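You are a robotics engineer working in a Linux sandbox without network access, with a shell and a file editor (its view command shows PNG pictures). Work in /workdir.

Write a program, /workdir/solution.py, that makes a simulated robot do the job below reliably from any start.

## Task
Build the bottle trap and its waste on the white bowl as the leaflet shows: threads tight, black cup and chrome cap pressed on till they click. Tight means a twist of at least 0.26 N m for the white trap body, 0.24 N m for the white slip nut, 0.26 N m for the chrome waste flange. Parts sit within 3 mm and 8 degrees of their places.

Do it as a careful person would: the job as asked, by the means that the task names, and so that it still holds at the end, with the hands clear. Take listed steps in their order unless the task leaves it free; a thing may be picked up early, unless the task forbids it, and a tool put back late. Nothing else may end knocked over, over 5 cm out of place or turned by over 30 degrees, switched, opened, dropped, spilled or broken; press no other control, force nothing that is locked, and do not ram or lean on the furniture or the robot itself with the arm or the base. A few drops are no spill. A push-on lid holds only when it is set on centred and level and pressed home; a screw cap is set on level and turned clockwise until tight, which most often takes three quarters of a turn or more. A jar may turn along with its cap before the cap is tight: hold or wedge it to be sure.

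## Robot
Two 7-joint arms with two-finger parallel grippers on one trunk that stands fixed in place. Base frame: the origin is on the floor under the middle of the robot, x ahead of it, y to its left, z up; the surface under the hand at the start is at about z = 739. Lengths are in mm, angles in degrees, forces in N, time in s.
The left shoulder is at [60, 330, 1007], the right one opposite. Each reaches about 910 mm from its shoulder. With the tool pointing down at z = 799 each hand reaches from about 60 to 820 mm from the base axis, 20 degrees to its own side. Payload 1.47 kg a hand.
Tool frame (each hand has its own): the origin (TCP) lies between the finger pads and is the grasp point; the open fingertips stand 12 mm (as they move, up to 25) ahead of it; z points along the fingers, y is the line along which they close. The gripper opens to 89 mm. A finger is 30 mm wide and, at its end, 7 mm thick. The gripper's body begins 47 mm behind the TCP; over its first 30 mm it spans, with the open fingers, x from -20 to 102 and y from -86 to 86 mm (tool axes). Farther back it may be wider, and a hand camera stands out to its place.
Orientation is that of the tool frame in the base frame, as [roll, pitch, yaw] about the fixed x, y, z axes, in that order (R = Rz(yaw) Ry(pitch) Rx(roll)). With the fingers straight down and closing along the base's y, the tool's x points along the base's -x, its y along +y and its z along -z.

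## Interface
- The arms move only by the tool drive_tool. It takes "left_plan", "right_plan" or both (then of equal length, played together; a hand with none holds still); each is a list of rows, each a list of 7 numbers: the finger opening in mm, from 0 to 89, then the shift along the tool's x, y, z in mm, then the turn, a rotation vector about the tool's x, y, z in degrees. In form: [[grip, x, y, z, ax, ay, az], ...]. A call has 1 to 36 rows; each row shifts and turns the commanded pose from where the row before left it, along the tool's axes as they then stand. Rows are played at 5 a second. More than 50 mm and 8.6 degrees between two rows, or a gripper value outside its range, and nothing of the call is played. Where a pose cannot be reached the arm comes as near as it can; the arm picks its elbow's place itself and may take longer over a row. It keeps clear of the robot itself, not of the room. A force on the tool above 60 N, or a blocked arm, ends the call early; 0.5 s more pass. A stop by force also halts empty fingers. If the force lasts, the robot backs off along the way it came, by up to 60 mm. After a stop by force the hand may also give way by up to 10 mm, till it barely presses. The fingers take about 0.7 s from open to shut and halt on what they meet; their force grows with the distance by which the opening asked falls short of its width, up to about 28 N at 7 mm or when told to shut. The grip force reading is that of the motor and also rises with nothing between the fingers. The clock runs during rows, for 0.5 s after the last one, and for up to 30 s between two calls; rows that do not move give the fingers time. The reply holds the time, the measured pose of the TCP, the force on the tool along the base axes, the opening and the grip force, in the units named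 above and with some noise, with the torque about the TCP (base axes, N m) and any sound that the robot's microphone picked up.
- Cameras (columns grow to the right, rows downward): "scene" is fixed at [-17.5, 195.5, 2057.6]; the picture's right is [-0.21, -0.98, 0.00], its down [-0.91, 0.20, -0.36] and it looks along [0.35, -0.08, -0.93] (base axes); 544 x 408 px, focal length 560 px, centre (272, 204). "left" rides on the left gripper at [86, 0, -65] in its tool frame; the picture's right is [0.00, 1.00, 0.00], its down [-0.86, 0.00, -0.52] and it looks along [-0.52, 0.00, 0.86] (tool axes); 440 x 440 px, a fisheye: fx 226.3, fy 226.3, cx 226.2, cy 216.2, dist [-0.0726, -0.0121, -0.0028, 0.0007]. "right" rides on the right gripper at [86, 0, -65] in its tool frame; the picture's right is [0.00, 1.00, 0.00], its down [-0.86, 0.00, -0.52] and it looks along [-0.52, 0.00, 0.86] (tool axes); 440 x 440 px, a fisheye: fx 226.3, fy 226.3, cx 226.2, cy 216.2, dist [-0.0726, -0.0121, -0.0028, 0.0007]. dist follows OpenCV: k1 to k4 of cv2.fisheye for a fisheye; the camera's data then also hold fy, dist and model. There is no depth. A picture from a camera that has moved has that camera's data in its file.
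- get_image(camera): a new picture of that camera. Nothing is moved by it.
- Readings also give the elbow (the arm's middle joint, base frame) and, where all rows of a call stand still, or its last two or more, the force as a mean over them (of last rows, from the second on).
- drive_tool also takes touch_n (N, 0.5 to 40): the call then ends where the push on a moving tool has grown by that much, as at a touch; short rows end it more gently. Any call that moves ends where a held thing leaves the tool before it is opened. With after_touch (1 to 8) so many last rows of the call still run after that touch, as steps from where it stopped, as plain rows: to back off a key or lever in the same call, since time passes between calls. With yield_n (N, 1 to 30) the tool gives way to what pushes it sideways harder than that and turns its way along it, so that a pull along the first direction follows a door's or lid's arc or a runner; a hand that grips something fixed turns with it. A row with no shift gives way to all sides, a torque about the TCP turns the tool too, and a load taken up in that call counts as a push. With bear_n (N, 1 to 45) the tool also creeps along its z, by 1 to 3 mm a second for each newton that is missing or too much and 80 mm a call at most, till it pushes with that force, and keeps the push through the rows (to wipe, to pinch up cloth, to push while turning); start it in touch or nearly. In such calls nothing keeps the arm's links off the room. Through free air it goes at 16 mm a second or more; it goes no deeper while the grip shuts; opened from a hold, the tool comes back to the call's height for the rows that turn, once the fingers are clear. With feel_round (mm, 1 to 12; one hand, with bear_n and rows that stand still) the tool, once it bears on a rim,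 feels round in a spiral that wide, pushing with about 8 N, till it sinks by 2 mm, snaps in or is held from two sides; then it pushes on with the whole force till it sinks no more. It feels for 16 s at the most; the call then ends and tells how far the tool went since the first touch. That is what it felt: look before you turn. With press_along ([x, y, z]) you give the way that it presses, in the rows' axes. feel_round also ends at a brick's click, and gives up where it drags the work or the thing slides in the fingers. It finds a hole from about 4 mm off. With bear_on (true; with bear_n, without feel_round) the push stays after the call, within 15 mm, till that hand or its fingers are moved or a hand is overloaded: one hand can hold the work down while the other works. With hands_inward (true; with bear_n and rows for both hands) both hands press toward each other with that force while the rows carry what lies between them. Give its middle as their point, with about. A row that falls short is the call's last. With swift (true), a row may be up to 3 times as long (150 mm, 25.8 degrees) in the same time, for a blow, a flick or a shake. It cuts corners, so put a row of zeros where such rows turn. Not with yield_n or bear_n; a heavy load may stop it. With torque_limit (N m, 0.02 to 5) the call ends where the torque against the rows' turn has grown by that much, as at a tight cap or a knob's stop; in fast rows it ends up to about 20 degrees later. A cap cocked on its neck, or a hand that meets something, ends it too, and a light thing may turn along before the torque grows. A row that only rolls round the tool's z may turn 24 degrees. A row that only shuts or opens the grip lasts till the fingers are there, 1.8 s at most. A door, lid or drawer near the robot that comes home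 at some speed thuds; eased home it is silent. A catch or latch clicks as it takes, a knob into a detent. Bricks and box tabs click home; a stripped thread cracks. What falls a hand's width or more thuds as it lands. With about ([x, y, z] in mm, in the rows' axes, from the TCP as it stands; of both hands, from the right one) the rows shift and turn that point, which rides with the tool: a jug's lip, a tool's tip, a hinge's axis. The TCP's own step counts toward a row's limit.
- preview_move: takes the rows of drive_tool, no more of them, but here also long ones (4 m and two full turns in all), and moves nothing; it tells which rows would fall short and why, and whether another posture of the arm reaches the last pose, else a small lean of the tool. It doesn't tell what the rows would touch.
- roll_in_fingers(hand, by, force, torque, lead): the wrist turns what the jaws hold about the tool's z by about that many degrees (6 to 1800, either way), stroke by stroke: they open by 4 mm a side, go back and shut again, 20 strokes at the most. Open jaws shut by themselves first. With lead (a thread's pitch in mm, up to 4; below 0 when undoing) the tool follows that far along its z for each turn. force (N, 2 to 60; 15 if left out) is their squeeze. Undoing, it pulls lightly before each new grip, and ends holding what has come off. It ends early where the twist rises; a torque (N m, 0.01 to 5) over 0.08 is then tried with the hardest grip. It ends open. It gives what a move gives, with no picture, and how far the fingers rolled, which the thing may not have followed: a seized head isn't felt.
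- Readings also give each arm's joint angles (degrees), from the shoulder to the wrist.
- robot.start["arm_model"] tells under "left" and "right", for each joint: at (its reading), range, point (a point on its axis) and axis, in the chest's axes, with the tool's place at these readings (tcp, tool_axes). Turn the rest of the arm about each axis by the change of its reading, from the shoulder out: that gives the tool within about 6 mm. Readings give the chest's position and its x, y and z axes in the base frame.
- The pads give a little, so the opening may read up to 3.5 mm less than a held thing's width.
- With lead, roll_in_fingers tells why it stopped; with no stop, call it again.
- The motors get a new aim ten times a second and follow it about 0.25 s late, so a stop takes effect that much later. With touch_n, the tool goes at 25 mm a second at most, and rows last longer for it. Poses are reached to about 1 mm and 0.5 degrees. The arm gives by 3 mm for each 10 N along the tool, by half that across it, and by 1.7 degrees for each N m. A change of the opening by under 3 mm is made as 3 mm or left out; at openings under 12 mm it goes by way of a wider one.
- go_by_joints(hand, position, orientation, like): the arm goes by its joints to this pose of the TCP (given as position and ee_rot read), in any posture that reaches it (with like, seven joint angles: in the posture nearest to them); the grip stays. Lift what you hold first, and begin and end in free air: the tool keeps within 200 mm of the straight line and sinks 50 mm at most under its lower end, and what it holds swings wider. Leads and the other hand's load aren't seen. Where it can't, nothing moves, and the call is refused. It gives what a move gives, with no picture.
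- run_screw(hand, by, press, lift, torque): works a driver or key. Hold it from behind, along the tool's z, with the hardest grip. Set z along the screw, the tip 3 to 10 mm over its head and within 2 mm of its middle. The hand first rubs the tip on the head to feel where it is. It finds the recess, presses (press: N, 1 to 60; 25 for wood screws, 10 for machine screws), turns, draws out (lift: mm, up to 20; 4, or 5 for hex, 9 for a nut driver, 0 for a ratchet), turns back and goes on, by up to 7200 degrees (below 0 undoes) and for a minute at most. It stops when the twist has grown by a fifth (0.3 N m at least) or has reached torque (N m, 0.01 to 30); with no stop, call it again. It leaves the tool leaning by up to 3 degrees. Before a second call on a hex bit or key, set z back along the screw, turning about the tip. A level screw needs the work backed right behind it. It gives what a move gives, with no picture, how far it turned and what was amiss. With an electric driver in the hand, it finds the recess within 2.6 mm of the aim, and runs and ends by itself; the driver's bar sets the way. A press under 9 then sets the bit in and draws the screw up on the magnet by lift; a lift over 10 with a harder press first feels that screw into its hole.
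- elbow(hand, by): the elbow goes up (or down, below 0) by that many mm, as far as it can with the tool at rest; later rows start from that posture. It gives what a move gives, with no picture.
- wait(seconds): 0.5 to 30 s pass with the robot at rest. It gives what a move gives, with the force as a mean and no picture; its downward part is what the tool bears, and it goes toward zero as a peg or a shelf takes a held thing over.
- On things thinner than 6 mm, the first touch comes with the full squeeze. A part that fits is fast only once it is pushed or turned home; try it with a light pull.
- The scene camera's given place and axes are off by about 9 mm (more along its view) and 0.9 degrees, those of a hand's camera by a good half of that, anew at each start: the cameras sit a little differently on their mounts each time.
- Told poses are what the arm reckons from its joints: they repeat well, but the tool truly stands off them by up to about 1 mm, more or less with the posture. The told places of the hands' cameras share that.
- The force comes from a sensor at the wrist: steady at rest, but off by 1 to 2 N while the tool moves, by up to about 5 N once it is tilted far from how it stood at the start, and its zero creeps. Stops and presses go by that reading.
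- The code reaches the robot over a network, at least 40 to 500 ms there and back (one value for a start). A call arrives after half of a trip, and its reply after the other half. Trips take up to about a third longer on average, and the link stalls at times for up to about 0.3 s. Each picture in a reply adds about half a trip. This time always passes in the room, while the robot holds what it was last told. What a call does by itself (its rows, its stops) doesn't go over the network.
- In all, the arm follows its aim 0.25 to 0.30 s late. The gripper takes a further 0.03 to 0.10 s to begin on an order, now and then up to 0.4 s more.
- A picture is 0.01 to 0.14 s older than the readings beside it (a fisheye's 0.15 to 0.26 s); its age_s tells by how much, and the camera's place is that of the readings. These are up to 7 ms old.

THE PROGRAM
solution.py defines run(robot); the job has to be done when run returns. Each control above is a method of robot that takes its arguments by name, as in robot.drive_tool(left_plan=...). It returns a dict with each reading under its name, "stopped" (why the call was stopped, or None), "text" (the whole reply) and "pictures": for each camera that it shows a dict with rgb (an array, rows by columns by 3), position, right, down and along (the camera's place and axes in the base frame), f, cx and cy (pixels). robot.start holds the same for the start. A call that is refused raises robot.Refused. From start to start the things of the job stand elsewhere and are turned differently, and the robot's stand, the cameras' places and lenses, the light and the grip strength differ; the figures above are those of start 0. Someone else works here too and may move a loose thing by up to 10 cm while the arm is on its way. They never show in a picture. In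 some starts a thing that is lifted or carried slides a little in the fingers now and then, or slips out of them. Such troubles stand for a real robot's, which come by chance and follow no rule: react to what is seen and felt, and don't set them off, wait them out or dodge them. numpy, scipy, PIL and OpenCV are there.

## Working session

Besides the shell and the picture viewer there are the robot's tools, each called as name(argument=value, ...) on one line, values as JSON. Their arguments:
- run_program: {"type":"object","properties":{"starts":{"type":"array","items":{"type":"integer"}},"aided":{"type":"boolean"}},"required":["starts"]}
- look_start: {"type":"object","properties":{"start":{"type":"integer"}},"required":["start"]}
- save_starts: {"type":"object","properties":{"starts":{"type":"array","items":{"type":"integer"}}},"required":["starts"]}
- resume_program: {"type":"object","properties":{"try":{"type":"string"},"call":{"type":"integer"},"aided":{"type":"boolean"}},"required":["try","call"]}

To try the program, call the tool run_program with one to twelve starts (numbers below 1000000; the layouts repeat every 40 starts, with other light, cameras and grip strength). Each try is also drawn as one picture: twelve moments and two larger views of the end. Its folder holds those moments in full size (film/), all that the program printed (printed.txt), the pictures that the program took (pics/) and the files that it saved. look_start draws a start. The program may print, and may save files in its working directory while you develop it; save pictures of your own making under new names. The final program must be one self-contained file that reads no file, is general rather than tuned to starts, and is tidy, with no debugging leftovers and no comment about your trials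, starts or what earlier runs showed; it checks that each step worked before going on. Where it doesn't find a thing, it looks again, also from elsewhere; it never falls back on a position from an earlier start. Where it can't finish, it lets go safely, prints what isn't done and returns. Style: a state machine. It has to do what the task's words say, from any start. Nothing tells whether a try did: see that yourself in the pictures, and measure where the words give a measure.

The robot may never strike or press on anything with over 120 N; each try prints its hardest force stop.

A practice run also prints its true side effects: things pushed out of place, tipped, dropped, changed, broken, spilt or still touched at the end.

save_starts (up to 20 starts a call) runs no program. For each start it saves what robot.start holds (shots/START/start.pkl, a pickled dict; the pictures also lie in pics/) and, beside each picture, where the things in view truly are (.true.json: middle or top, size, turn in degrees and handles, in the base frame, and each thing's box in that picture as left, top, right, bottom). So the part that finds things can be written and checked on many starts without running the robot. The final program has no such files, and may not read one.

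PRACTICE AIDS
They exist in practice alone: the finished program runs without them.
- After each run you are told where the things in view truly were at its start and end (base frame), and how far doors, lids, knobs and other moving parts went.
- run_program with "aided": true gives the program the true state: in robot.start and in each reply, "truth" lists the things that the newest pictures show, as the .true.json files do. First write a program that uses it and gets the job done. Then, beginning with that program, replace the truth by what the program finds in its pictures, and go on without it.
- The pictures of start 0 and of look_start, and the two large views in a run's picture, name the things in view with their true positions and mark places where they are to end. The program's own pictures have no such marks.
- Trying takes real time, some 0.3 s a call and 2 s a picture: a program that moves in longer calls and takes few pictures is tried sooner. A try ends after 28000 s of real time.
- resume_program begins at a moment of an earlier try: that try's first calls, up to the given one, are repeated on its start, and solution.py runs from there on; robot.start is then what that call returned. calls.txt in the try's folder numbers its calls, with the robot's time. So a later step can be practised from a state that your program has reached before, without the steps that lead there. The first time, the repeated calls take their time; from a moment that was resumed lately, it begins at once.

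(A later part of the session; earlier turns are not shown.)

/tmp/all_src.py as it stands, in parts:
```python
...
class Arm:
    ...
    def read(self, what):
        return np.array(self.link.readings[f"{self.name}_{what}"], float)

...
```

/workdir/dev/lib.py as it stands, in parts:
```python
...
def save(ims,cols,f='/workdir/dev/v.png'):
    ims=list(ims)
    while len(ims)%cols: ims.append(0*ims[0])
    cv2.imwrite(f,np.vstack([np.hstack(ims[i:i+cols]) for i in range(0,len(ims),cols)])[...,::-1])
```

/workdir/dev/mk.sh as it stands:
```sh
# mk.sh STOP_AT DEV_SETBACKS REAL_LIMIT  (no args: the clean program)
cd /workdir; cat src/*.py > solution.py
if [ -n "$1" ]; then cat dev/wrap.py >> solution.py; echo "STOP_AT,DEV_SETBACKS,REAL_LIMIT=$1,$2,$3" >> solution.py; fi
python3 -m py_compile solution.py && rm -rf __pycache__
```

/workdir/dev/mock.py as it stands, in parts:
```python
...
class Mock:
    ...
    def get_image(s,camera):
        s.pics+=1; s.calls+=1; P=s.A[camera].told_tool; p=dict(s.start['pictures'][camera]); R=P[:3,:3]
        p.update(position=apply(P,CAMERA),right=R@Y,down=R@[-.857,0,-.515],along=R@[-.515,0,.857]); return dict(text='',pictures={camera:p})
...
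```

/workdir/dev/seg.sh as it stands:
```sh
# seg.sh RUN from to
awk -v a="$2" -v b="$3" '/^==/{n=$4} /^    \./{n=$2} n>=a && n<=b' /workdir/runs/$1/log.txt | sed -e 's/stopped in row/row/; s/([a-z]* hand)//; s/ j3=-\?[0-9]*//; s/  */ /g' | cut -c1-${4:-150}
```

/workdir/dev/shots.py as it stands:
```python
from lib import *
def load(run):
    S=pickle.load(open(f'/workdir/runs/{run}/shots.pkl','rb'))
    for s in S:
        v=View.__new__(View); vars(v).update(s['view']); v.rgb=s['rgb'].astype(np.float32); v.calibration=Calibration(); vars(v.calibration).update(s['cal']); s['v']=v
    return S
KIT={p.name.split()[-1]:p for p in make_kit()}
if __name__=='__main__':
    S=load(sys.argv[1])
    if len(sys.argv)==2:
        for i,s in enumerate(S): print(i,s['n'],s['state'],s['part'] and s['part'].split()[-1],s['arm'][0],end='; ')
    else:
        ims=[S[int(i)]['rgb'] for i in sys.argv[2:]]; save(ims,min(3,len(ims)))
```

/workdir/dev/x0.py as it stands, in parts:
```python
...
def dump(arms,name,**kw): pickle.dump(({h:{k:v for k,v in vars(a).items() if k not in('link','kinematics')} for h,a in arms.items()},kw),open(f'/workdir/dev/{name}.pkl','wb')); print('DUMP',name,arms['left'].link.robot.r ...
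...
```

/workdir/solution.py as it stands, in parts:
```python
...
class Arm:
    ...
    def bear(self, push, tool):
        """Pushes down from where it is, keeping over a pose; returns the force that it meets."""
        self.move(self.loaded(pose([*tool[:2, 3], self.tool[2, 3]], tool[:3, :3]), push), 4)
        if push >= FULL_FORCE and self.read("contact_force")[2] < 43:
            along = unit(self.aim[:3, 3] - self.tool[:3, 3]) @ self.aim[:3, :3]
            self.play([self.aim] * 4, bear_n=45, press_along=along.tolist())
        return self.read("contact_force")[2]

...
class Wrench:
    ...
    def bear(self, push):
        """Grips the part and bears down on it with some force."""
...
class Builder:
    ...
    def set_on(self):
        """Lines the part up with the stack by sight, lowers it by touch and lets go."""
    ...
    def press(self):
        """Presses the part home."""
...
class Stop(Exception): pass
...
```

```bash
cd /workdir; sh dev/seg.sh 044_start1075 121 160 175
```

```text
 . 121 220s l set_grip<go 1 [558.5 120.3 842.1] F [-0.3 0.2 0.1] Tz 0.00 g 40.0 
 . 122 222s l go<approach J [558.5 120.1 820.9] F [-0.1 0.2 0.1] Tz 0.01 g 40.0 dq0
 fit is_at seal 0.85 moved [ 0.3 -0.1 -0. ] true [559.0, 120.0, 750.0] z-1 yaw-68 t0 err [0.8 0. 0.4] t0.0 yaw0
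 refine seal 0.89 true [559.0, 120.0, 750.0] z-1 yaw-68 t0 err [0.7 0.1 0.4] t0.0 yaw0
 . 125 225s l set_grip<grasp 1 [558.6 120.1 821.2] F [-0.2 0.1 0. ] Tz 0.01 g 0.0 
 . 126 228s l reach_in<grasp 10 [560.1 120.2 772.5] F [-0.3 0.2 0.1] Tz 0.01 g 0.0 
 . 127 229s l set_grip<grasp 1 [559.8 120.3 772.1] F [-0.2 0.2 0. ] Tz 0.01 g 18.4 
 . 128 231s l back_out<grasp 4 [560.4 120.3 819.8] F [-0.1 0.2 0. ] Tz 0.01 g 18.4 
 fit see_load seal 0.85 moved [ 0.8 0.2 -0.1] true [560.0, 120.0, 797.0] z47 yaw-68 t0 err [1. 0.3 1. ] t0.5 yaw0
 fit see_load seal 0.83 moved [ 0.7 0.1 -0.2] true [560.0, 120.0, 797.0] z47 yaw-68 t0 err [1. 0.3 0.9] t0.7 yaw0
 fit see_load seal 0.84 moved [ 0.7 0.1 -0.2] true [560.0, 120.0, 797.0] z47 yaw-68 t0 err [1. 0.3 0.9] t0.7 yaw0
 load left lean 0 State.SET_ON
== set_on seal 130 232s real 348
 . 131 235s l go<approach 3 [560.5 120.2 899.6] F [-0.3 0.2 -0.2] Tz 0.01 g 18.4 
 . 132 237s l go<approach J [685.2 30.7 883.8] F [-0.4 0.1 -0.2] Tz 0.01 g 18.4 dq2
 . 133 238s l go<approach 3 [685. 30.2 845.2] F [-0.2 0.1 0.4] Tz 0.00 g 18.4 
 fit see_load seal 0.84 moved [ 0.1 -0.1 0. ] true [685.0, 30.0, 822.0] z72 yaw-113 t0 err [ 0.7 -0.1 0.9] t0.7 yaw-45
 fit see_load seal 0.84 moved [ 0.3 -0.2 0.3] true [685.0, 30.0, 822.0] z72 yaw-113 t0 err [ 0.9 -0.2 1.3] t0.5 yaw-45
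 fit see_load seal 0.84 moved [ 0.3 -0.3 0.3] true [685.0, 30.0, 822.0] z72 yaw-113 t0 err [ 0.9 -0.2 1.3] t0.5 yaw-45
 support 0.77 [-0.4 -0.2 0. ] true [684.0, 30.0, 773.0] z-1 yaw-85 t0 err [0.9 0.2 0.9] t0.0 yaw0
 . 136 241s l set_on<run 3 [684.7 30.5 832.3] F [-0.2 0.2 0.2] Tz 0.01 g 18.4 
 . 137 243s l lower<set_on 4 [684.6 30.7 826.7] F [-0.3 0.3 0.6] Tz 0.00 g 18.4 row 4 : TOUCH
 . 138 244s l bear<set_on 3 [684.4 30.6 826.4] F [ 1.2 -1. 11.6] Tz 0.00 g 18.4 
 . 139 246s l bear<set_on 3 [684.2 30.9 826.6] F [-0.7 0.2 1.4] Tz 0.00 g 18.8 
 . 140 247s l set_grip<let_go 1 [684.1 30.9 826.3] F [-0.3 0.1 0.1] Tz 0.01 g 0.0 
 . 141 249s l back_out<let_go 3 [684.2 31. 861.8] F [-0.2 0.2 -0.1] Tz 0.00 g 0.0 
== press seal 141 249s real 372
 . 142 250s l set_grip<go 1 [684.2 31.2 861.6] F [-0.1 0.3 0. ] Tz 0.00 g 40.4 
 . 143 251s l go<approach 1 [685.2 30.2 861.2] F [-0.2 0.1 0.1] Tz 0.00 g 40.4 
 . 145 253s l press_home<press 1 [684.4 29.8 855.1] F [-0.2 0.1 0.3] Tz 0.01 g 40.4 
 . 146 257s l press_with<press_home 15 [684.9 29.4 833.2] F [-0.2 0.1 0.9] Tz 0.01 g 40.4 row 14 : TOUCH
 . 147 258s l bear<press_with 3 [682.6 31.8 825.8] F [-0.2 0.2 3.8] Tz 0.00 g 41.2 
 . 148 260s l press_with<press_home 2 [684.5 31. 825.8] F [-0.2 0.3 2.2] Tz 0.02 g 40.8 row 2 : TOUCH
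 . 149 261s l bear<press_with 3 [684.2 30.8 825.4] F [-2.5 1.7 14.5] Tz 0.01 g 41.2 
 . 150 263s l bear<press_with 2 [684. 30. 825.8] F [-1.6 0.6 21. ] Tz 0.02 g 38.4 
 . 151 265s l bear<press_home 5 [684.2 30.1 826. ] F [-1.3 1. 5.1] Tz 0.01 g 37.6 
 . 152 267s l set_grip<press_home 1 [684.8 29.7 826.3] F [-1. 0.3 4.8] Tz -0.02 g 26.4 
 . 153 268s l back_out<press_home 3 [684.3 30.1 859. ] F [ 0. 0.1 -0.6] Tz 0.01 g 26.8 
 pressed seal -2.2 clicks 0
== check seal 153 268s real 411
 . 154 270s l go<look_at J [672.1 36.5 858.1] F [-1.2 0.1 0.2] Tz 0.02 g 26.8 dq0
 . 157 275s l go<look_at J [672.1 36.2 856.9] F [-1.5 0.3 0.1] Tz 0.02 g 26.8 dq1
 fit find_on_stack seal 0.20 moved [ 0.1 -1.3 1.7] true [677.0, 34.0, 836.0] z79 yaw-21 t15 err [ 8. -5.2 -33.8] t0.3 yaw-0
CHECK: the green bowl seal isn't seen at its place
== recover seal 159 276s real 424
== inspect seal 159 276s real 424
 . 160 278s l go<look_at J [672. 36.3 857.6] F [-1.7 0.4 -0.1] Tz 0.02 g 26.8 dq0
```

```bash
cd /workdir; sh dev/seg.sh 044_start1029 121 146 175 | grep -v " go<"; echo ......; sh dev/seg.sh 044_start1029 228 272 175 | grep -v " go<"
```

```text
== grasp seal 121 203s real 282
 . 122 205s r set_grip<go 1 [339.1 41.1 838.6] F [-0.1 0.3 0.1] Tz -0.02 g 40.1 
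 fit is_at seal 0.82 moved [-0. -0.2 -0. ] true [339.0, 41.0, 746.0] z-1 yaw179 t0 err [0.7 0.3 0.6] t0.0 yaw0
 refine seal 0.84 true [339.0, 41.0, 746.0] z-1 yaw179 t0 err [0.7 0.4 0.6] t0.0 yaw0
 . 126 210s r set_grip<grasp 1 [339.4 41.5 817.2] F [-0.2 0.1 0.2] Tz -0.02 g 0.0 
 . 127 213s r reach_in<grasp 10 [339.5 40.5 768.9] F [ 0.2 -0.1 -0.1] Tz -0.02 g 0.0 
 . 128 214s r set_grip<grasp 1 [339.4 40.5 768.9] F [ 0. -0.3 -0.2] Tz -0.03 g 18.7 
 . 129 216s r back_out<grasp 4 [339.2 40.7 817. ] F [-0.1 -0.1 -0.2] Tz -0.02 g 18.7 
 fit see_load seal 0.21 moved [-0.1 -0.1 0. ] true [368.0, 121.0, 746.0] z-1 yaw-177 t0 err [-28.5 -79.5 48.3] t0.4 yaw0
 fit see_load seal 0.22 moved [-0.6 -1.1 0.1] true [368.0, 121.0, 746.0] z-1 yaw-177 t0 err [-29.2 -80.7 48.3] t4.3 yaw-0
 fit see_load seal 0.21 moved [-1.4 -2.3 1.6] true [368.0, 121.0, 746.0] z-1 yaw-177 t0 err [-29.8 -81.8 49.9] t1.5 yaw0
GRASP: the green bowl seal isn't seen in the fingers
== recover seal 131 217s real 301
== set_down seal 131 217s real 301
 . 135 224s r set_down<run 2 [ 458. -186.1 817.7] F [-0.1 0.4 0.1] Tz -0.02 g 18.7 
 . 136 229s r set_down<run 24 [ 457.7 -185.7 776.8] F [-0.2 -0.4 0.3] Tz -0.02 g 18.7 row 21 : TOUCH
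 . 137 230s r set_grip<let_go 1 [ 457.7 -185.7 776.8] F [-0.2 0. -0.1] Tz -0.02 g 0.0 
 . 138 231s r back_out<let_go 3 [ 457.6 -186.3 816.9] F [ 0. -0.3 -0.2] Tz -0.03 g 0.0 
== choose seal 138 231s real 326
== locate seal 138 231s real 326
 refine seal 0.15 true [368.0, 121.0, 746.0] z-1 yaw-177 t0 err [ 91. -305.7 9.3] t2.3 yaw-90
 MISSING seal true [368.0, 121.0, 746.0] z-1 yaw-177 t0
 MISSING seal true [368.0, 121.0, 746.0] z-1 yaw-177 t0
LOCATE: the green bowl seal has gone
== recover seal 144 239s real 336
== choose seal 144 239s real 336
== survey seal 144 239s real 336
......
 refine seal 0.92 true [368.0, 121.0, 746.0] z-1 yaw-177 t0 err [0.2 0.7 0.6] t0.0 yaw-0
 fit is_at seal 0.90 moved [ 0.1 -0. -0. ] true [368.0, 121.0, 746.0] z-1 yaw-177 t0 err [0.4 0.6 0.6] t0.0 yaw-0
== grasp seal 231 385s real 506
 . 232 387s l set_grip<go 1 [368.3 121.5 837.6] F [-0.1 -0.2 0.3] Tz 0.01 g 40.1 
 fit is_at seal 0.87 moved [ 0. -0.3 0. ] true [368.0, 121.0, 746.0] z-1 yaw-177 t0 err [0.2 0.3 0.6] t0.0 yaw-0
 refine seal 0.88 true [368.0, 121.0, 746.0] z-1 yaw-177 t0 err [0.2 0.5 0.6] t0.0 yaw-0
 . 236 390s l set_grip<grasp 1 [368.9 121.5 816.5] F [ 0. -0.1 0.6] Tz 0.01 g 0.0 
 . 237 393s l reach_in<grasp 10 [368.8 121.4 769.2] F [ 0. -0.2 0.4] Tz 0.01 g 0.0 
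 . 238 394s l set_grip<grasp 1 [368.7 121.4 769.2] F [-0.1 -0.1 0.4] Tz 0.01 g 18.5 
 . 239 395s l back_out<grasp 4 [368.1 121.8 817.3] F [ 0.2 -0.2 0.6] Tz 0.00 g 18.5 
 fit see_load seal 0.86 moved [ 0.2 -0. 0.1] true [368.0, 122.0, 794.0] z47 yaw-179 t1 err [-0.2 -0.1 0.4] t1.0 yaw-0
 fit see_load seal 0.87 moved [ 0.7 -0. 0.7] true [368.0, 122.0, 794.0] z47 yaw-179 t1 err [ 0.3 -0.1 1.1] t1.1 yaw-0
 fit see_load seal 0.87 moved [ 0.7 -0. 0.7] true [368.0, 122.0, 794.0] z47 yaw-179 t1 err [ 0.3 -0.1 1.1] t1.1 yaw-0
 load left lean 0 State.SET_ON
== set_on seal 241 396s real 519
 fit see_load seal 0.88 moved [0.1 0.1 0. ] true [477.0, 75.0, 818.0] z71 yaw-150 t1 err [0.2 0.6 0.3] t1.5 yaw30
 fit see_load seal 0.89 moved [0.3 0.3 0.4] true [477.0, 75.0, 818.0] z71 yaw-150 t1 err [0.4 0.8 0.7] t1.3 yaw30
 fit see_load seal 0.89 moved [0.3 0.2 0.3] true [477.0, 75.0, 818.0] z71 yaw-150 t1 err [0.4 0.7 0.7] t1.3 yaw30
 support 0.75 [-0.5 -0.5 0.1] true [476.0, 75.0, 769.0] z-1 yaw-87 t0 err [0.4 0.1 1.1] t0.0 yaw0
 . 247 403s l set_on<run 2 [476. 75.6 828.5] F [-0.2 -0.3 0.3] Tz 0.01 g 18.5 
 . 248 404s l lower<set_on 4 [476.9 74.4 822.3] F [-0.3 -0.4 3.5] Tz 0.01 g 18.5 
 . 249 406s l bear<set_on 2 [476.4 74.6 820.9] F [ 0. -0.7 10.8] Tz 0.01 g 18.5 
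 . 250 407s l bear<set_on 2 [476.3 74.8 821.1] F [0. 0. 1.3] Tz 0.02 g 18.5 
 . 251 408s l set_grip<let_go 1 [476.2 74.8 821. ] F [ 0.1 -0.2 0.3] Tz 0.01 g 0.0 
 . 252 409s l back_out<let_go 3 [476.4 74.8 858.6] F [-0.2 -0.1 0.4] Tz 0.00 g 0.0 
== press seal 252 409s real 540
 . 253 410s l set_grip<go 1 [476.3 74.9 858.2] F [-0.1 -0.1 0.5] Tz 0.00 g 41.3 
 . 256 414s l press_home<press 1 [475.4 75.2 852.1] F [-0.3 -0.6 0.5] Tz 0.01 g 41.3 
 . 257 418s l press_with<press_home 15 [476.1 75.1 827.8] F [-0.3 0. 0.9] Tz 0.00 g 41.3 row 14 : TOUCH
 . 258 419s l bear<press_with 2 [474.2 75.8 822.2] F [-0.8 -0.8 1.6] Tz 0.02 g 41.3 
 . 259 420s l press_with<press_home 2 [474.4 76.1 821.7] F [-0.5 0.4 2.9] Tz 0.03 g 41.3 row 2 : TOUCH
 . 260 422s l bear<press_with 2 [475. 76.1 822. ] F [-1.7 1.6 11.8] Tz 0.00 g 36.5 
 . 261 423s l bear<press_with 2 [475. 75.7 821.2] F [-3. 1.4 20.8] Tz 0.00 g 37.9 
 . 262 425s l bear<press_home 4 [476.2 75.8 821.5] F [-0.1 0.3 1.7] Tz 0.01 g 40.8 row 4 : the held thing left the tool
 . 263 426s l bear<press_home 1 [476.2 75.7 821.6] F [-0.1 0.4 1. ] Tz 0.01 g 40.8 
 . 264 427s l set_grip<press_home 1 [476.3 74.4 822.3] F [ 0.1 -0.1 2.6] Tz 0.02 g 26.4 
 . 265 428s l back_out<press_home 3 [476.4 75.1 856.7] F [-0.1 -0.4 -0.3] Tz 0.00 g 26.4 
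 pressed seal -2.9 clicks 0
PRESS: the green bowl seal stands -2.9 mm off its place
== recover seal 265 428s real 576
== inspect seal 265 428s real 576
 fit find_on_stack seal 0.31 moved [0.6 0.5 2.9] true [475.0, 77.0, 832.0] z85 yaw-63 t1 err [ 2.1 -1.4 -32.5] t0.2 yaw0
 fit find_on_stack seal 0.42 moved [-0.7 -0.1 6.2] true [475.0, 77.0, 832.0] z85 yaw-63 t1 err [ 0.7 -2. -23.3] t0.7 yaw0
== choose seal 271 434s real 587
== survey seal 271 434s real 587
 . 272 436s l set_grip<go 1 [476.7 74.9 856.5] F [-0.2 -0.2 0.3] Tz 0.00 g 23.5 
```

```bash
cd /workdir/dev; cat > t48.py <<'E'
import re,glob,sys
for f in sorted(sum((glob.glob('/workdir/runs/'+g+'/log.txt') for g in sys.argv[2:]),[])):
    L=open(f).read().split('\n'); cur=None; out=[]
    for l in L+['== x x']:
        if l.startswith('=='):
            w=l.split(); cur=w[1] if w[1] in('press','set_on','check') and w[2]==sys.argv[1] else None; z0=None
            if cur: out.append('#')
        elif cur=='check':
            m=re.search(r'find_on_stack \w+ (\S+).* z(-?\d+) ',l)
            if m: out.append('%s z%s'%m.groups())
        elif cur:
            m=re.search(r'\. \d+ \d+s . (\S+) \S+ \[([^\]]*)\] F \[([^\]]*)\].* g ([\d.]+)(.*)',l)
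            if m and ('row' in m[5] or 'lower' in m[1] or z0 is not None) and 'back_out' not in m[1] and 'set_grip' not in m[1]:
                z=float(m[2].split()[2]); F=float(m[3].split()[2]); g=float(m[4])
                if z0 is None: z0,g0=z,g
                else: out.append('%.1f/%.0f%s%s'%(z-z0,F,'g%+.0f'%(g-g0) if abs(g-g0)>1.5 else '','!' if 'limit' in m[5] else 'L' if 'left' in m[5] else ''))
            if 'pressed' in l: out.append('='+l.split()[2])
    if out: print(f.split('/')[-2][1:].replace('_start','.'),*out)
E
python3 t48.py seal '03[89]_*' '040_*' '044_*' | cut -c1-190
```

```text
38.1000 # -3.9/9 -3.7/1 # -0.4/10 -1.2/17 0.1/2L 0.1/2 =-0.9 # 0.86 z50
38.1001 # -1.0/11 -0.9/1 # -1.0/8 -4.8/12 -5.3/24g+2 -3.9/2L -3.6/3 =-0.9 # 0.88 z49
38.1002 # -3.6/8 -3.4/1 # -1.8/8 -2.9/16g+2 -2.2/3 =-0.8 # 0.90 z50
38.1003 # -0.2/12 -0.3/2 # -3.4/4 -7.4/3L -7.3/14g-4 -7.7/20g-2 -7.2/6g-4 =-2.9 # -6.4/3 -7.1/2L -8.6/13g+11 -9.0/21g+11 -8.7/6g+11 =-4.4
38.1004 # -4.4/6 -4.0/1 # -0.4/9 -0.5/17 0.3/2 =-0.1 # 0.90 z50
38.1005 # -3.8/7 -3.8/1 # -0.4/10 -0.5/17 -0.1/1 =0.0 # 0.90 z49
38.1006 # -0.2/11 0.0/1 # -0.6/10 -0.9/16 -4.5/22g+2 -5.8/32g+2 -4.3/0L -4.5/3 =-0.5 # 0.81 z50
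38.1008 # -2.9/9 -2.9/1 # -0.3/10 -2.5/15 -3.0/26g+2 -2.1/2L -2.1/2 =-0.3 # 0.87 z49
38.1009 # -2.6/7 -2.5/1 # -0.3/8 -2.5/13 -2.9/27g+2 -2.1/3L -2.1/3 =-0.2 # 0.84 z50
38.1013 # -4.2/6 -4.1/1 # -0.4/10 -0.9/18 -0.2/1L -0.3/2 =-0.0 # 0.90 z50
38.1015 # -1.9/8 -2.1/1 # -0.5/9 -3.0/12 -3.3/26 -2.6/1L -2.7/2 =0.1 # 0.84 z49
38.1035 # # -1.3/10 -1.2/1 # -0.8/9 -3.3/15g+2 -4.5/23g+2 -6.2/34 -4.3/1L -4.3/3 =-1.0 # 0.81 z50
39.1017 # -4.0/4 -3.9/-1 # -1.9/8 -3.9/14 -4.4/25g+2 -3.5/2 =-0.7 # 0.92 z49
39.1018 # -1.7/9 -1.7/0 # -0.8/10 -3.6/14 -4.2/26g+2 -3.3/2 =-0.5 # 0.91 z49
39.1022 # -2.6/9 -2.5/1 # -0.2/10 -1.3/16 -0.3/3 =-0.7 # 0.87 z50
39.1024 # -3.6/7 -3.7/0 # -1.4/8 -2.2/16 -1.3/2 =-0.6 # 0.91 z49
39.1028 # -1.2/10 -1.0/1 # -1.1/9 -3.0/14 -5.5/22g+2 -5.9/34g+3 -4.6/2 =-0.5 # 0.85 z50
39.1030 # -1.0/10 -0.6/-0 # -1.7/7 -2.2/10 -2.5/16 -5.4/23g+2 -6.1/36g+4 -4.7/3 =-1.3 # 0.90 z48
39.1031 # -3.0/5 -3.2/-1 # -2.9/6 -3.9/7 -4.2/16 -3.6/0 =-0.1 # 0.84 z49
39.1032 # -3.2/8 -2.9/0 # -1.6/8 -2.4/17 -1.8/3 =-0.2 # 0.85 z50
39.1033 # -2.0/8 -2.2/0 # -0.5/11 -2.2/14 -2.7/24g+2 -1.8/1 =-0.1 # 0.81 z49
39.1042 # -3.2/8 -3.1/1 # -0.6/10 -2.3/14 -2.6/25 -1.9/2 =0.1 # 0.91 z50
39.1043 # -0.1/13 0.0/1 # -0.7/9 -2.7/14 -2.7/17 -5.3/23g+2 -5.8/35g+3 -4.4/4 =-0.4 # 0.84 z50
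39.1045 # -4.1/7 -4.2/1 # -0.7/9 -1.0/17 -0.5/1 =-0.2 # 0.86 z50
40.1007 # -1.1/10 -1.1/1 # -0.6/9 -4.4/10 -4.9/17 -5.5/26g+2 -3.8/1g-2L -3.9/3 =-0.9 # 0.79 z49
40.1010 # -4.8/7 -4.5/1 # -0.4/9 -0.6/17 -0.1/2L 0.3/2 =-0.0 # 0.90 z50
40.1011 # -0.3/11 -0.3/-0 # -0.3/9 -2.6/15 -2.8/16 -5.6/23g+2 -5.9/35g+2 -4.9/2L -4.8/2 =-0.4 # 0.87 z50
40.1012 # -1.2/10 -1.4/0 # -0.4/10 -2.4/14 -3.7/16 -4.2/26g+2 -3.5/2 =-0.2 # 0.90 z49
40.1014 # -0.1/11 0.0/0 # -0.7/10 -3.8/13 -5.1/24g+2 -4.7/2 =-0.0 # 0.92 z50
40.1016 # -4.1/6 -3.8/0 # -0.5/9 -0.6/17 -0.1/1L -0.1/1 =-0.1 # 0.90 z49
40.1017 # -3.8/3 -3.9/-1 # -2.4/7 -2.9/10 -4.5/15 -4.0/2L -3.6/3 =-0.6 # 0.92 z49
40.1019 # -2.5/9 -2.4/2 # -0.4/11 -2.9/14 -3.4/27g+2 -2.4/3 =-0.4 # 0.82 z49
40.1034 # -3.6/7 -3.5/1 # -0.4/10 -0.7/18 -0.2/3L 0.1/3 =-0.1 # 0.85 z49
40.1036 # -2.2/10 -2.0/1 # -0.9/9 -2.0/16 -3.3/25 -2.1/3L -1.8/3 =-0.6 # 0.91 z49
40.1037 # -4.5/7 -4.6/1 # -0.3/10 -0.5/16 0.1/3 =-0.3 # 0.88 z49
40.1039 # -3.6/8 -3.6/1 # -0.8/9 -1.7/17 -1.2/2 =0.0 # 0.83 z50
44.1020 # -2.2/9 -2.1/1 # -0.3/10 -3.7/12 -4.4/26g+2 -2.3/2L -2.3/5 =-1.7 # 0.86 z49
44.1021 # -4.1/6 -4.1/2 # -0.2/11 -0.5/17 0.0/2 =-0.2 # 0.90 z49
44.1023 # -5.0/6 -4.7/2 # -0.3/10 -0.4/17 0.1/2 =0.0 # 0.90 z50
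44.1025 # -4.0/7 -3.7/1 # -0.5/9 -0.7/17g+2 0.0/1 =0.0 # 0.89 z49
44.1026 # -0.6/12 -0.5/0 # -1.0/8 -4.1/13 -4.6/25g+2 -3.9/2L -3.7/2 =-0.2 # 0.86 z49
44.1027 # -4.4/6 -4.3/1 # -0.4/10 -0.6/16 -0.2/2 =0.1 # 0.84 z50
44.1029 # -1.4/11 -1.2/1 # -5.6/2 -6.1/3L -5.8/12g-5 -6.6/21g-3 -6.3/2L -6.2/1 =-2.9
44.1038 # -2.5/9 -2.4/-0 # -1.4/7 -3.6/13 -4.1/26g+2 -3.0/2 =-0.4 # 0.83 z49
44.1049 # -3.5/7 -3.5/0 # -0.4/9 -0.6/18 0.2/1L -0.1/2 =-0.1 # 0.84 z50
44.1057 # -4.7/4 -4.7/0 # -0.4/10 -0.7/17 0.1/2 =-0.5 # 0.87 z50
44.1059 # -1.1/11 -1.2/0 # -1.3/8 -3.1/15 -3.6/25g+2 -2.9/2 =-0.2 # 0.86 z50
44.1075 # -0.3/12 -0.1/1 # -7.4/4 -7.4/2L -7.8/14 -7.4/21g-2 -7.2/5g-3 =-2.2 # 0.20 z79
```

```bash
cd /workdir; sh dev/mk.sh 12 8 6500; cd dev; python3 rs.py 044_start1075:141 044_start1029:252; cat >> ../solution.py <<'E'
def EXPERIMENT(B,rec):
    from PIL import Image
    ims=[]
    def tr(tag):
        r=rec.r.get_image(camera='left'); T={t['name'].split()[-1]:t for t in r['truth']}
        print('TRUTH',tag,T['seal'],T['bowl']['centre'],T['bowl']['tilt']); ims.append(np.array(r['pictures']['left']['rgb']))
    call=B.link.call
    def c(control,**kw):
        r=call(control,**kw)
        if control=='drive_tool': tr(rec.n)
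        return r
    tr('start'); B.link.call=c
    try: B.press()
    finally: pickle.dump(ims,open('ims.pkl','wb'))
    raise Stop('done')
E
```

```text
044_start1075 press 248.6
044_start1029 press 409.1
```

resume_program(try="044_start1075", call=141, aided=true)

```text
start 1075: the program ran to its end; ended at 587 s after 210 calls; force stops 0; side effects: tr bowl tipped; tr bowl on the floor; tr seal on the floor; picture: runs/045_start1075/film.png
truly, at the start (base frame, mm): green bowl seal middle [559.0, 120.0, 750.0], turned -68.0 degrees; grey inlet pipe middle [454.0, 135.0, 784.0], turned -86.0 degrees; blue cone washer middle [482.0, 222.0, 750.0], turned -118.0 degrees; yellow basin gasket middle [558.0, -8.0, 751.0], turned 17.0 degrees; teal hair catcher middle [583.0, -226.0, 767.0], turned -137.0 degrees; white trap body middle [729.0, 267.0, 769.0], turned -86.0 degrees; white slip nut middle [679.0, 128.0, 755.0], turned -64.0 degrees; black waste cup middle [714.0, -48.0, 768.0], turned 21.0 degrees; chrome waste flange middle [628.0, -91.0, 761.0], turned -152.0 degrees; chrome waste cap middle [650.0, -239.0, 754.0], turned -86.0 degrees; trap parts board middle [640.0, 26.0, 749.0], turned -86.0 degrees; white trap bowl middle [685.0, 30.0, 773.0], turned -86.0 degrees
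truly, at the end (base frame, mm): grey inlet pipe middle [454.0, 135.0, 784.0], turned -86.0 degrees; blue cone washer middle [482.0, 222.0, 750.0], turned -118.0 degrees; yellow basin gasket middle [558.0, -8.0, 751.0], turned 17.0 degrees; teal hair catcher middle [583.0, -226.0, 767.0], turned -137.0 degrees; white trap body middle [729.0, 267.0, 769.0], turned -86.0 degrees; white slip nut middle [679.0, 127.0, 755.0], turned -64.0 degrees; black waste cup middle [714.0, -48.0, 768.0], turned 21.0 degrees; chrome waste flange middle [628.0, -91.0, 761.0], turned -152.0 degrees; chrome waste cap middle [650.0, -239.0, 754.0], turned -86.0 degrees; trap parts board middle [640.0, 26.0, 749.0], turned -86.0 degrees; trap leaflet middle [967.0, 42.0, 869.0], turned -79.0 degrees
CRASH    if control=='drive_tool': tr(rec.n)
                              ~~^^^^^^^
  File "solution.py", line 2261, in tr
    print('TRUTH',tag,T['seal'],T['bowl']['centre'],T['bowl']['tilt']); ims.append(np.array(r['pictures']['left']['rgb']))
                                ~^^^^^^^^
KeyError: 'bowl'
 built 0 t=586 real=644 press(seal)@154: the green bowl seal stands -2.5 mm off its place | calibrate(seal)@154: the green bowl seal stands -2.5 mm off its place | survey(seal)@241: the green bowl seal isn't to be seen | survey(seal)@329: the green bowl seal isn't to be seen
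```

```bash
cd /workdir; head -34 runs/045_start1075/log.txt | sed "s/  */ /g; s/j3=.*//; s/'name': 'green bowl seal', //" | cut -c1-220; cd dev; python3 - <<'E'
import pickle,numpy as np
from PIL import Image
ims=pickle.load(open('../runs/045_start1075/ims.pkl','rb')); print(len(ims))
sel=[0,4,5,6,7,8,10,len(ims)-1]
t=[np.array(Image.fromarray(ims[i].astype('uint8')[170:350,135:315]).resize((400,400),Image.LANCZOS)) for i in sel]
Image.fromarray(np.vstack([np.hstack(t[:4]),np.hstack(t[4:])])).save('v.png')
E
```

```text
== calibrate seal 141 249s real 0
TRUTH start {'centre': [684.0, 30.0, 804.0], 'size': [52.0, 52.0, 9.0], 'yaw': -114.0, 'tilt': 0, 'foot_top_z': [799.0, 809.0]} [684.0, 29.0, 773.0] 0
== press seal 141 249s real 1
 . 142 250s l c<set_grip 1 [684. 31.2 861.4] F [-0.2 0.1 0. ] Tz 0.00 g 40.4 
TRUTH 142 {'centre': [684.0, 30.0, 804.0], 'size': [52.0, 52.0, 9.0], 'yaw': -114.0, 'tilt': 0, 'foot_top_z': [799.0, 809.0]} [684.0, 29.0, 773.0] 0
 . 143 252s l c<go 1 [685.3 30.5 860.9] F [-0.1 0.1 -0.1] Tz 0.01 g 40.4 
TRUTH 143 {'centre': [684.0, 30.0, 804.0], 'size': [52.0, 52.0, 9.0], 'yaw': -114.0, 'tilt': 0, 'foot_top_z': [799.0, 809.0]} [684.0, 29.0, 773.0] 0
 . 145 254s l c<press_home 1 [684.3 29.6 855.7] F [-0.3 0.2 0.1] Tz 0.01 g 40.4 
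TRUTH 145 {'centre': [684.0, 30.0, 804.0], 'size': [52.0, 52.0, 9.0], 'yaw': -114.0, 'tilt': 0, 'foot_top_z': [799.0, 809.0]} [684.0, 29.0, 773.0] 0
 . 146 258s l c<press_with 15 [684.8 29.8 833.6] F [-0.1 0. 0.6] Tz 0.00 g 40.4 
TRUTH 146 {'centre': [685.0, 30.0, 804.0], 'size': [52.0, 52.0, 9.0], 'yaw': -113.0, 'tilt': 0, 'foot_top_z': [799.0, 809.0]} [685.0, 29.0, 773.0] 0
 . 147 260s l c<bear 3 [682.5 31.6 825.9] F [0.8 0. 2.9] Tz 0.00 g 40.8 
TRUTH 147 {'centre': [684.0, 30.0, 804.0], 'size': [52.0, 52.0, 9.0], 'yaw': -112.0, 'tilt': 0, 'foot_top_z': [799.0, 809.0]} [685.0, 29.0, 773.0] 0
 . 148 262s l c<press_with 2 [683.6 31. 825.8] F [-1.2 0.9 3. ] Tz 0.00 g 41.2 
TRUTH 148 {'centre': [685.0, 30.0, 804.0], 'size': [52.0, 52.0, 9.0], 'yaw': -112.0, 'tilt': 0, 'foot_top_z': [799.0, 809.0]} [685.0, 29.0, 773.0] 0
 . 149 264s l c<bear 3 [683.7 30.9 825.5] F [-5.5 3.8 16.1] Tz -0.03 g 41.6 
TRUTH 149 {'centre': [685.0, 30.0, 804.0], 'size': [52.0, 52.0, 9.0], 'yaw': -112.0, 'tilt': 0, 'foot_top_z': [799.0, 809.0]} [685.0, 29.0, 773.0] 0
 . 150 266s l c<bear 2 [683.5 30.5 825.4] F [-5. 2.8 22.1] Tz 0.02 g 40.0 
TRUTH 150 {'centre': [685.0, 30.0, 804.0], 'size': [52.0, 52.0, 9.0], 'yaw': -112.0, 'tilt': 0, 'foot_top_z': [799.0, 809.0]} [685.0, 29.0, 773.0] 0
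 . 151 269s l c<bear 5 [684.5 29.7 825.5] F [-0.2 0.5 1.6] Tz 0.00 g 41.6 
TRUTH 151 {'centre': [685.0, 30.0, 804.0], 'size': [52.0, 52.0, 9.0], 'yaw': -112.0, 'tilt': 0, 'foot_top_z': [799.0, 809.0]} [685.0, 29.0, 773.0] 0
 . 152 270s l c<bear 1 [684.7 29.8 825.6] F [0.1 0.7 0.5] Tz 0.01 g 41.6 
TRUTH 152 {'centre': [684.0, 29.0, 804.0], 'size': [52.0, 52.0, 9.0], 'yaw': -112.0, 'tilt': 0, 'foot_top_z': [799.0, 809.0]} [685.0, 29.0, 773.0] 0
 . 153 272s l c<set_grip 1 [685. 29.6 826.4] F [0.4 0.4 1.6] Tz 0.01 g 26.0 
TRUTH 153 {'centre': [684.0, 29.0, 804.0], 'size': [52.0, 52.0, 9.0], 'yaw': -111.0, 'tilt': 0, 'foot_top_z': [799.0, 809.0]} [685.0, 29.0, 773.0] 0
 . 154 274s l c<back_out 3 [684.5 30.6 860.2] F [-0.1 0.2 -0.6] Tz 0.01 g 26.4 
TRUTH 154 {'centre': [684.0, 30.0, 838.0], 'size': [52.0, 52.0, 9.0], 'yaw': -111.0, 'tilt': 1, 'foot_top_z': [833.0, 843.0]} [685.0, 30.0, 807.0] 0
 pressed seal -2.5 clicks 0
CALIBRATE: the green bowl seal stands -2.5 mm off its place
== recover seal 154 274s real 59
== inspect seal 154 274s real 59
 . 155 276s l c<go J [672. 36. 857.8] F [-1.7 0.6 0.1] Tz 0.02 g 26.4 dq0 
 . 158 280s l c<go J [684.9 30.4 859.8] F [-0.2 0.3 0. ] Tz 0.00 g 26.4 dq1 
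 fit find_on_stack seal 0.22 moved [-0.4 1.6 2.9] true [684.0, 30.0, 837.0] z86 yaw-21 t0 err [ 0.5 1.8 -33.6] t0.5 yaw-0
13
```

View /workdir/dev/v.png

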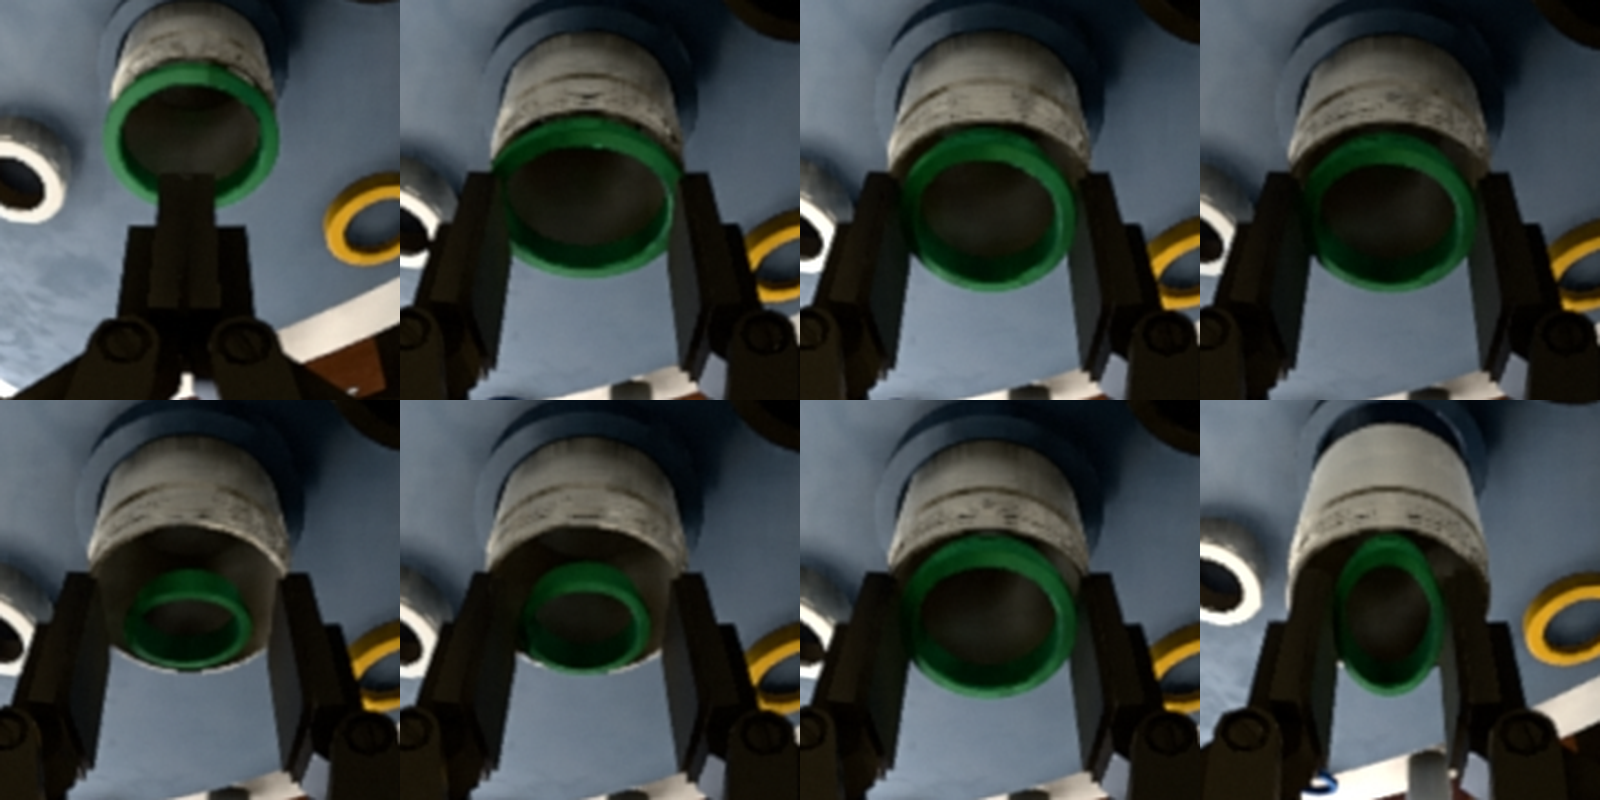

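```bash
cd /workdir; grep -h "^== set_on seal" runs/{038_start1003,039_start1043,039_start1030,040_start1007,040_start1016}/log.txt; sh dev/mk.sh 12 8 6500; cd dev; python3 rs.py 044_start1075:130 044_start1029:241; cat > exp1.py <<'E'
def EXPERIMENT(B,rec):
    ims=[]; arm=B.arm
    def tr(tag):
        r=rec.r.get_image(camera=arm.name); T={t['name'].split()[-1]:t for t in r['truth']}
        print('TRUTH',tag,[(T[k]['centre'],T[k]['tilt']) for k in('seal','bowl') if k in T],arm.read('finger_force')); ims.append(np.array(r['pictures'][arm.name]['rgb']))
    lg=B.let_go
    def let_go():
        tool=arm.aim; tr(0)
        for f in (22,30,40,50,56):
            arm.bear(f,tool); tr(f)
        arm.bear(0,tool); tr(0); lg(); tr('gone')
    B.let_go=let_go
    try: B.set_on()
    finally: pickle.dump(ims,open('ims.pkl','wb')); raise Stop('done')
E
cat exp1.py >> ../solution.py
```

```text
== set_on seal 131 264s real 353
== set_on seal 131 233s real 450
== set_on seal 131 226s real 443
== set_on seal 131 228s real 386
== set_on seal 131 236s real 374
044_start1075 set_on 232.5
044_start1029 set_on 396.3
```

resume_program(try="044_start1075", call=130, aided=true)

```text
start 1075: the program ran to its end; ended at 254 s after 17 calls; force stops 0; side effects: tr seal is still touched; picture: runs/046_start1075/film.png
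truly, at the start (base frame, mm): green bowl seal middle [559.0, 120.0, 750.0], turned -68.0 degrees; grey inlet pipe middle [454.0, 135.0, 784.0], turned -86.0 degrees; blue cone washer middle [482.0, 222.0, 750.0], turned -118.0 degrees; yellow basin gasket middle [558.0, -8.0, 751.0], turned 17.0 degrees; teal hair catcher middle [583.0, -226.0, 767.0], turned -137.0 degrees; white trap body middle [729.0, 267.0, 769.0], turned -86.0 degrees; white slip nut middle [679.0, 128.0, 755.0], turned -64.0 degrees; black waste cup middle [714.0, -48.0, 768.0], turned 21.0 degrees; chrome waste flange middle [628.0, -91.0, 761.0], turned -152.0 degrees; chrome waste cap middle [650.0, -239.0, 754.0], turned -86.0 degrees; trap parts board middle [640.0, 26.0, 749.0], turned -86.0 degrees; white trap bowl middle [685.0, 30.0, 773.0], turned -86.0 degrees
truly, at the end (base frame, mm): green bowl seal middle [685.0, 30.0, 800.0], turned -113.0 degrees; grey inlet pipe middle [454.0, 135.0, 784.0], turned -86.0 degrees; blue cone washer middle [482.0, 222.0, 750.0], turned -118.0 degrees; yellow basin gasket middle [558.0, -8.0, 751.0], turned 17.0 degrees; teal hair catcher middle [583.0, -226.0, 767.0], turned -137.0 degrees; white trap body middle [729.0, 267.0, 769.0], turned -86.0 degrees; white slip nut middle [679.0, 128.0, 755.0], turned -64.0 degrees; black waste cup middle [714.0, -48.0, 768.0], turned 21.0 degrees; chrome waste flange middle [628.0, -91.0, 761.0], turned -152.0 degrees; chrome waste cap middle [650.0, -239.0, 754.0], turned -86.0 degrees; white trap bowl middle [685.0, 30.0, 773.0], turned -85.0 degrees; trap parts board middle [640.0, 26.0, 749.0], turned -86.0 degrees; trap leaflet middle [967.0, 42.0, 869.0], turned -79.0 degrees
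done built 0 t=254 real=41 set_on(seal)@143: the left arm was stopped: stopped in row 2 (left hand): the arm was blocked (hand on something outside); the commanded pose is now t
```

```bash
cd /workdir; grep -v "fit " runs/046_start1075/log.txt | sed "s/  */ /g; s/j3=[-0-9]*//" | cut -c1-170 | tail -24
```

```text
== calibrate seal 130 232s real 0
== set_on seal 130 232s real 0
 . 131 235s l go<approach 3 [560.5 120.2 899.8] F [-0.4 0.3 0. ] Tz 0.00 g 18.4 
 . 132 237s l go<approach J [685.6 30.3 884.5] F [-0.1 0.2 0.1] Tz 0.01 g 18.4 dq0 
 . 133 238s l go<approach 3 [685.4 30.6 844.5] F [0. 0.4 0.5] Tz 0.00 g 18.4 
 support 0.74 [-0.5 -0.5 -0. ] true [684.0, 30.0, 773.0] z-1 yaw-85 t0 err [ 0.8 -0.1 0.9] t0.0 yaw0
 . 136 241s l set_on<EXPERIMENT 3 [684.2 30.5 832.7] F [0. 0.2 0.4] Tz 0.01 g 18.4 
 . 137 243s l lower<set_on 4 [684.4 30.2 826.5] F [-0.3 0.4 0.9] Tz 0.00 g 18.4  stopped in row 4 (left hand): TOUCH
 . 138 245s l bear<set_on 3 [684.3 30.2 826.2] F [-0.7 0.2 12.2] Tz 0.01 g 18.4 
 . 139 246s l bear<set_on 3 [684.3 30.3 826.4] F [0. 0.2 1.4] Tz -0.01 g 18.8 
TRUTH 0 [([684.0, 30.0, 804.0], 0), ([684.0, 30.0, 773.0], 0)] 0.0
 . 140 248s l bear<let_go 5 [684.3 30.1 826. ] F [-0.9 0.6 19.2] Tz 0.02 g 18.4 
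TRUTH 22 [([684.0, 30.0, 804.0], 0), ([684.0, 30.0, 773.0], 0)] 0.1
 . 141 250s l bear<let_go 2 [683.7 29.9 823.6] F [-0.6 -0.1 23.6] Tz 0.02 g 18.4 
TRUTH 30 [([684.0, 30.0, 802.0], 1), ([684.0, 30.0, 773.0], 0)] 0.0
 . 142 251s l bear<let_go 3 [683.6 29.3 821.3] F [ 0. -0.6 31.7] Tz 0.01 g 18.4 
TRUTH 40 [([684.0, 30.0, 799.0], 0), ([684.0, 30.0, 773.0], 0)] 0.1
 . 143 254s l bear<let_go 2 [683.8 29.3 821.1] F [-1.9 1.1 4. ] Tz 0.02 g 18.4  stopped in row 2 (left hand): the arm was blocked (hand on something outside)
RESULT done built 0 t=254 real=41 set_on(seal)@143: the left arm was stopped: stopped in row 2 (left hand): the arm was blocked (hand on something outside); the commanded
```

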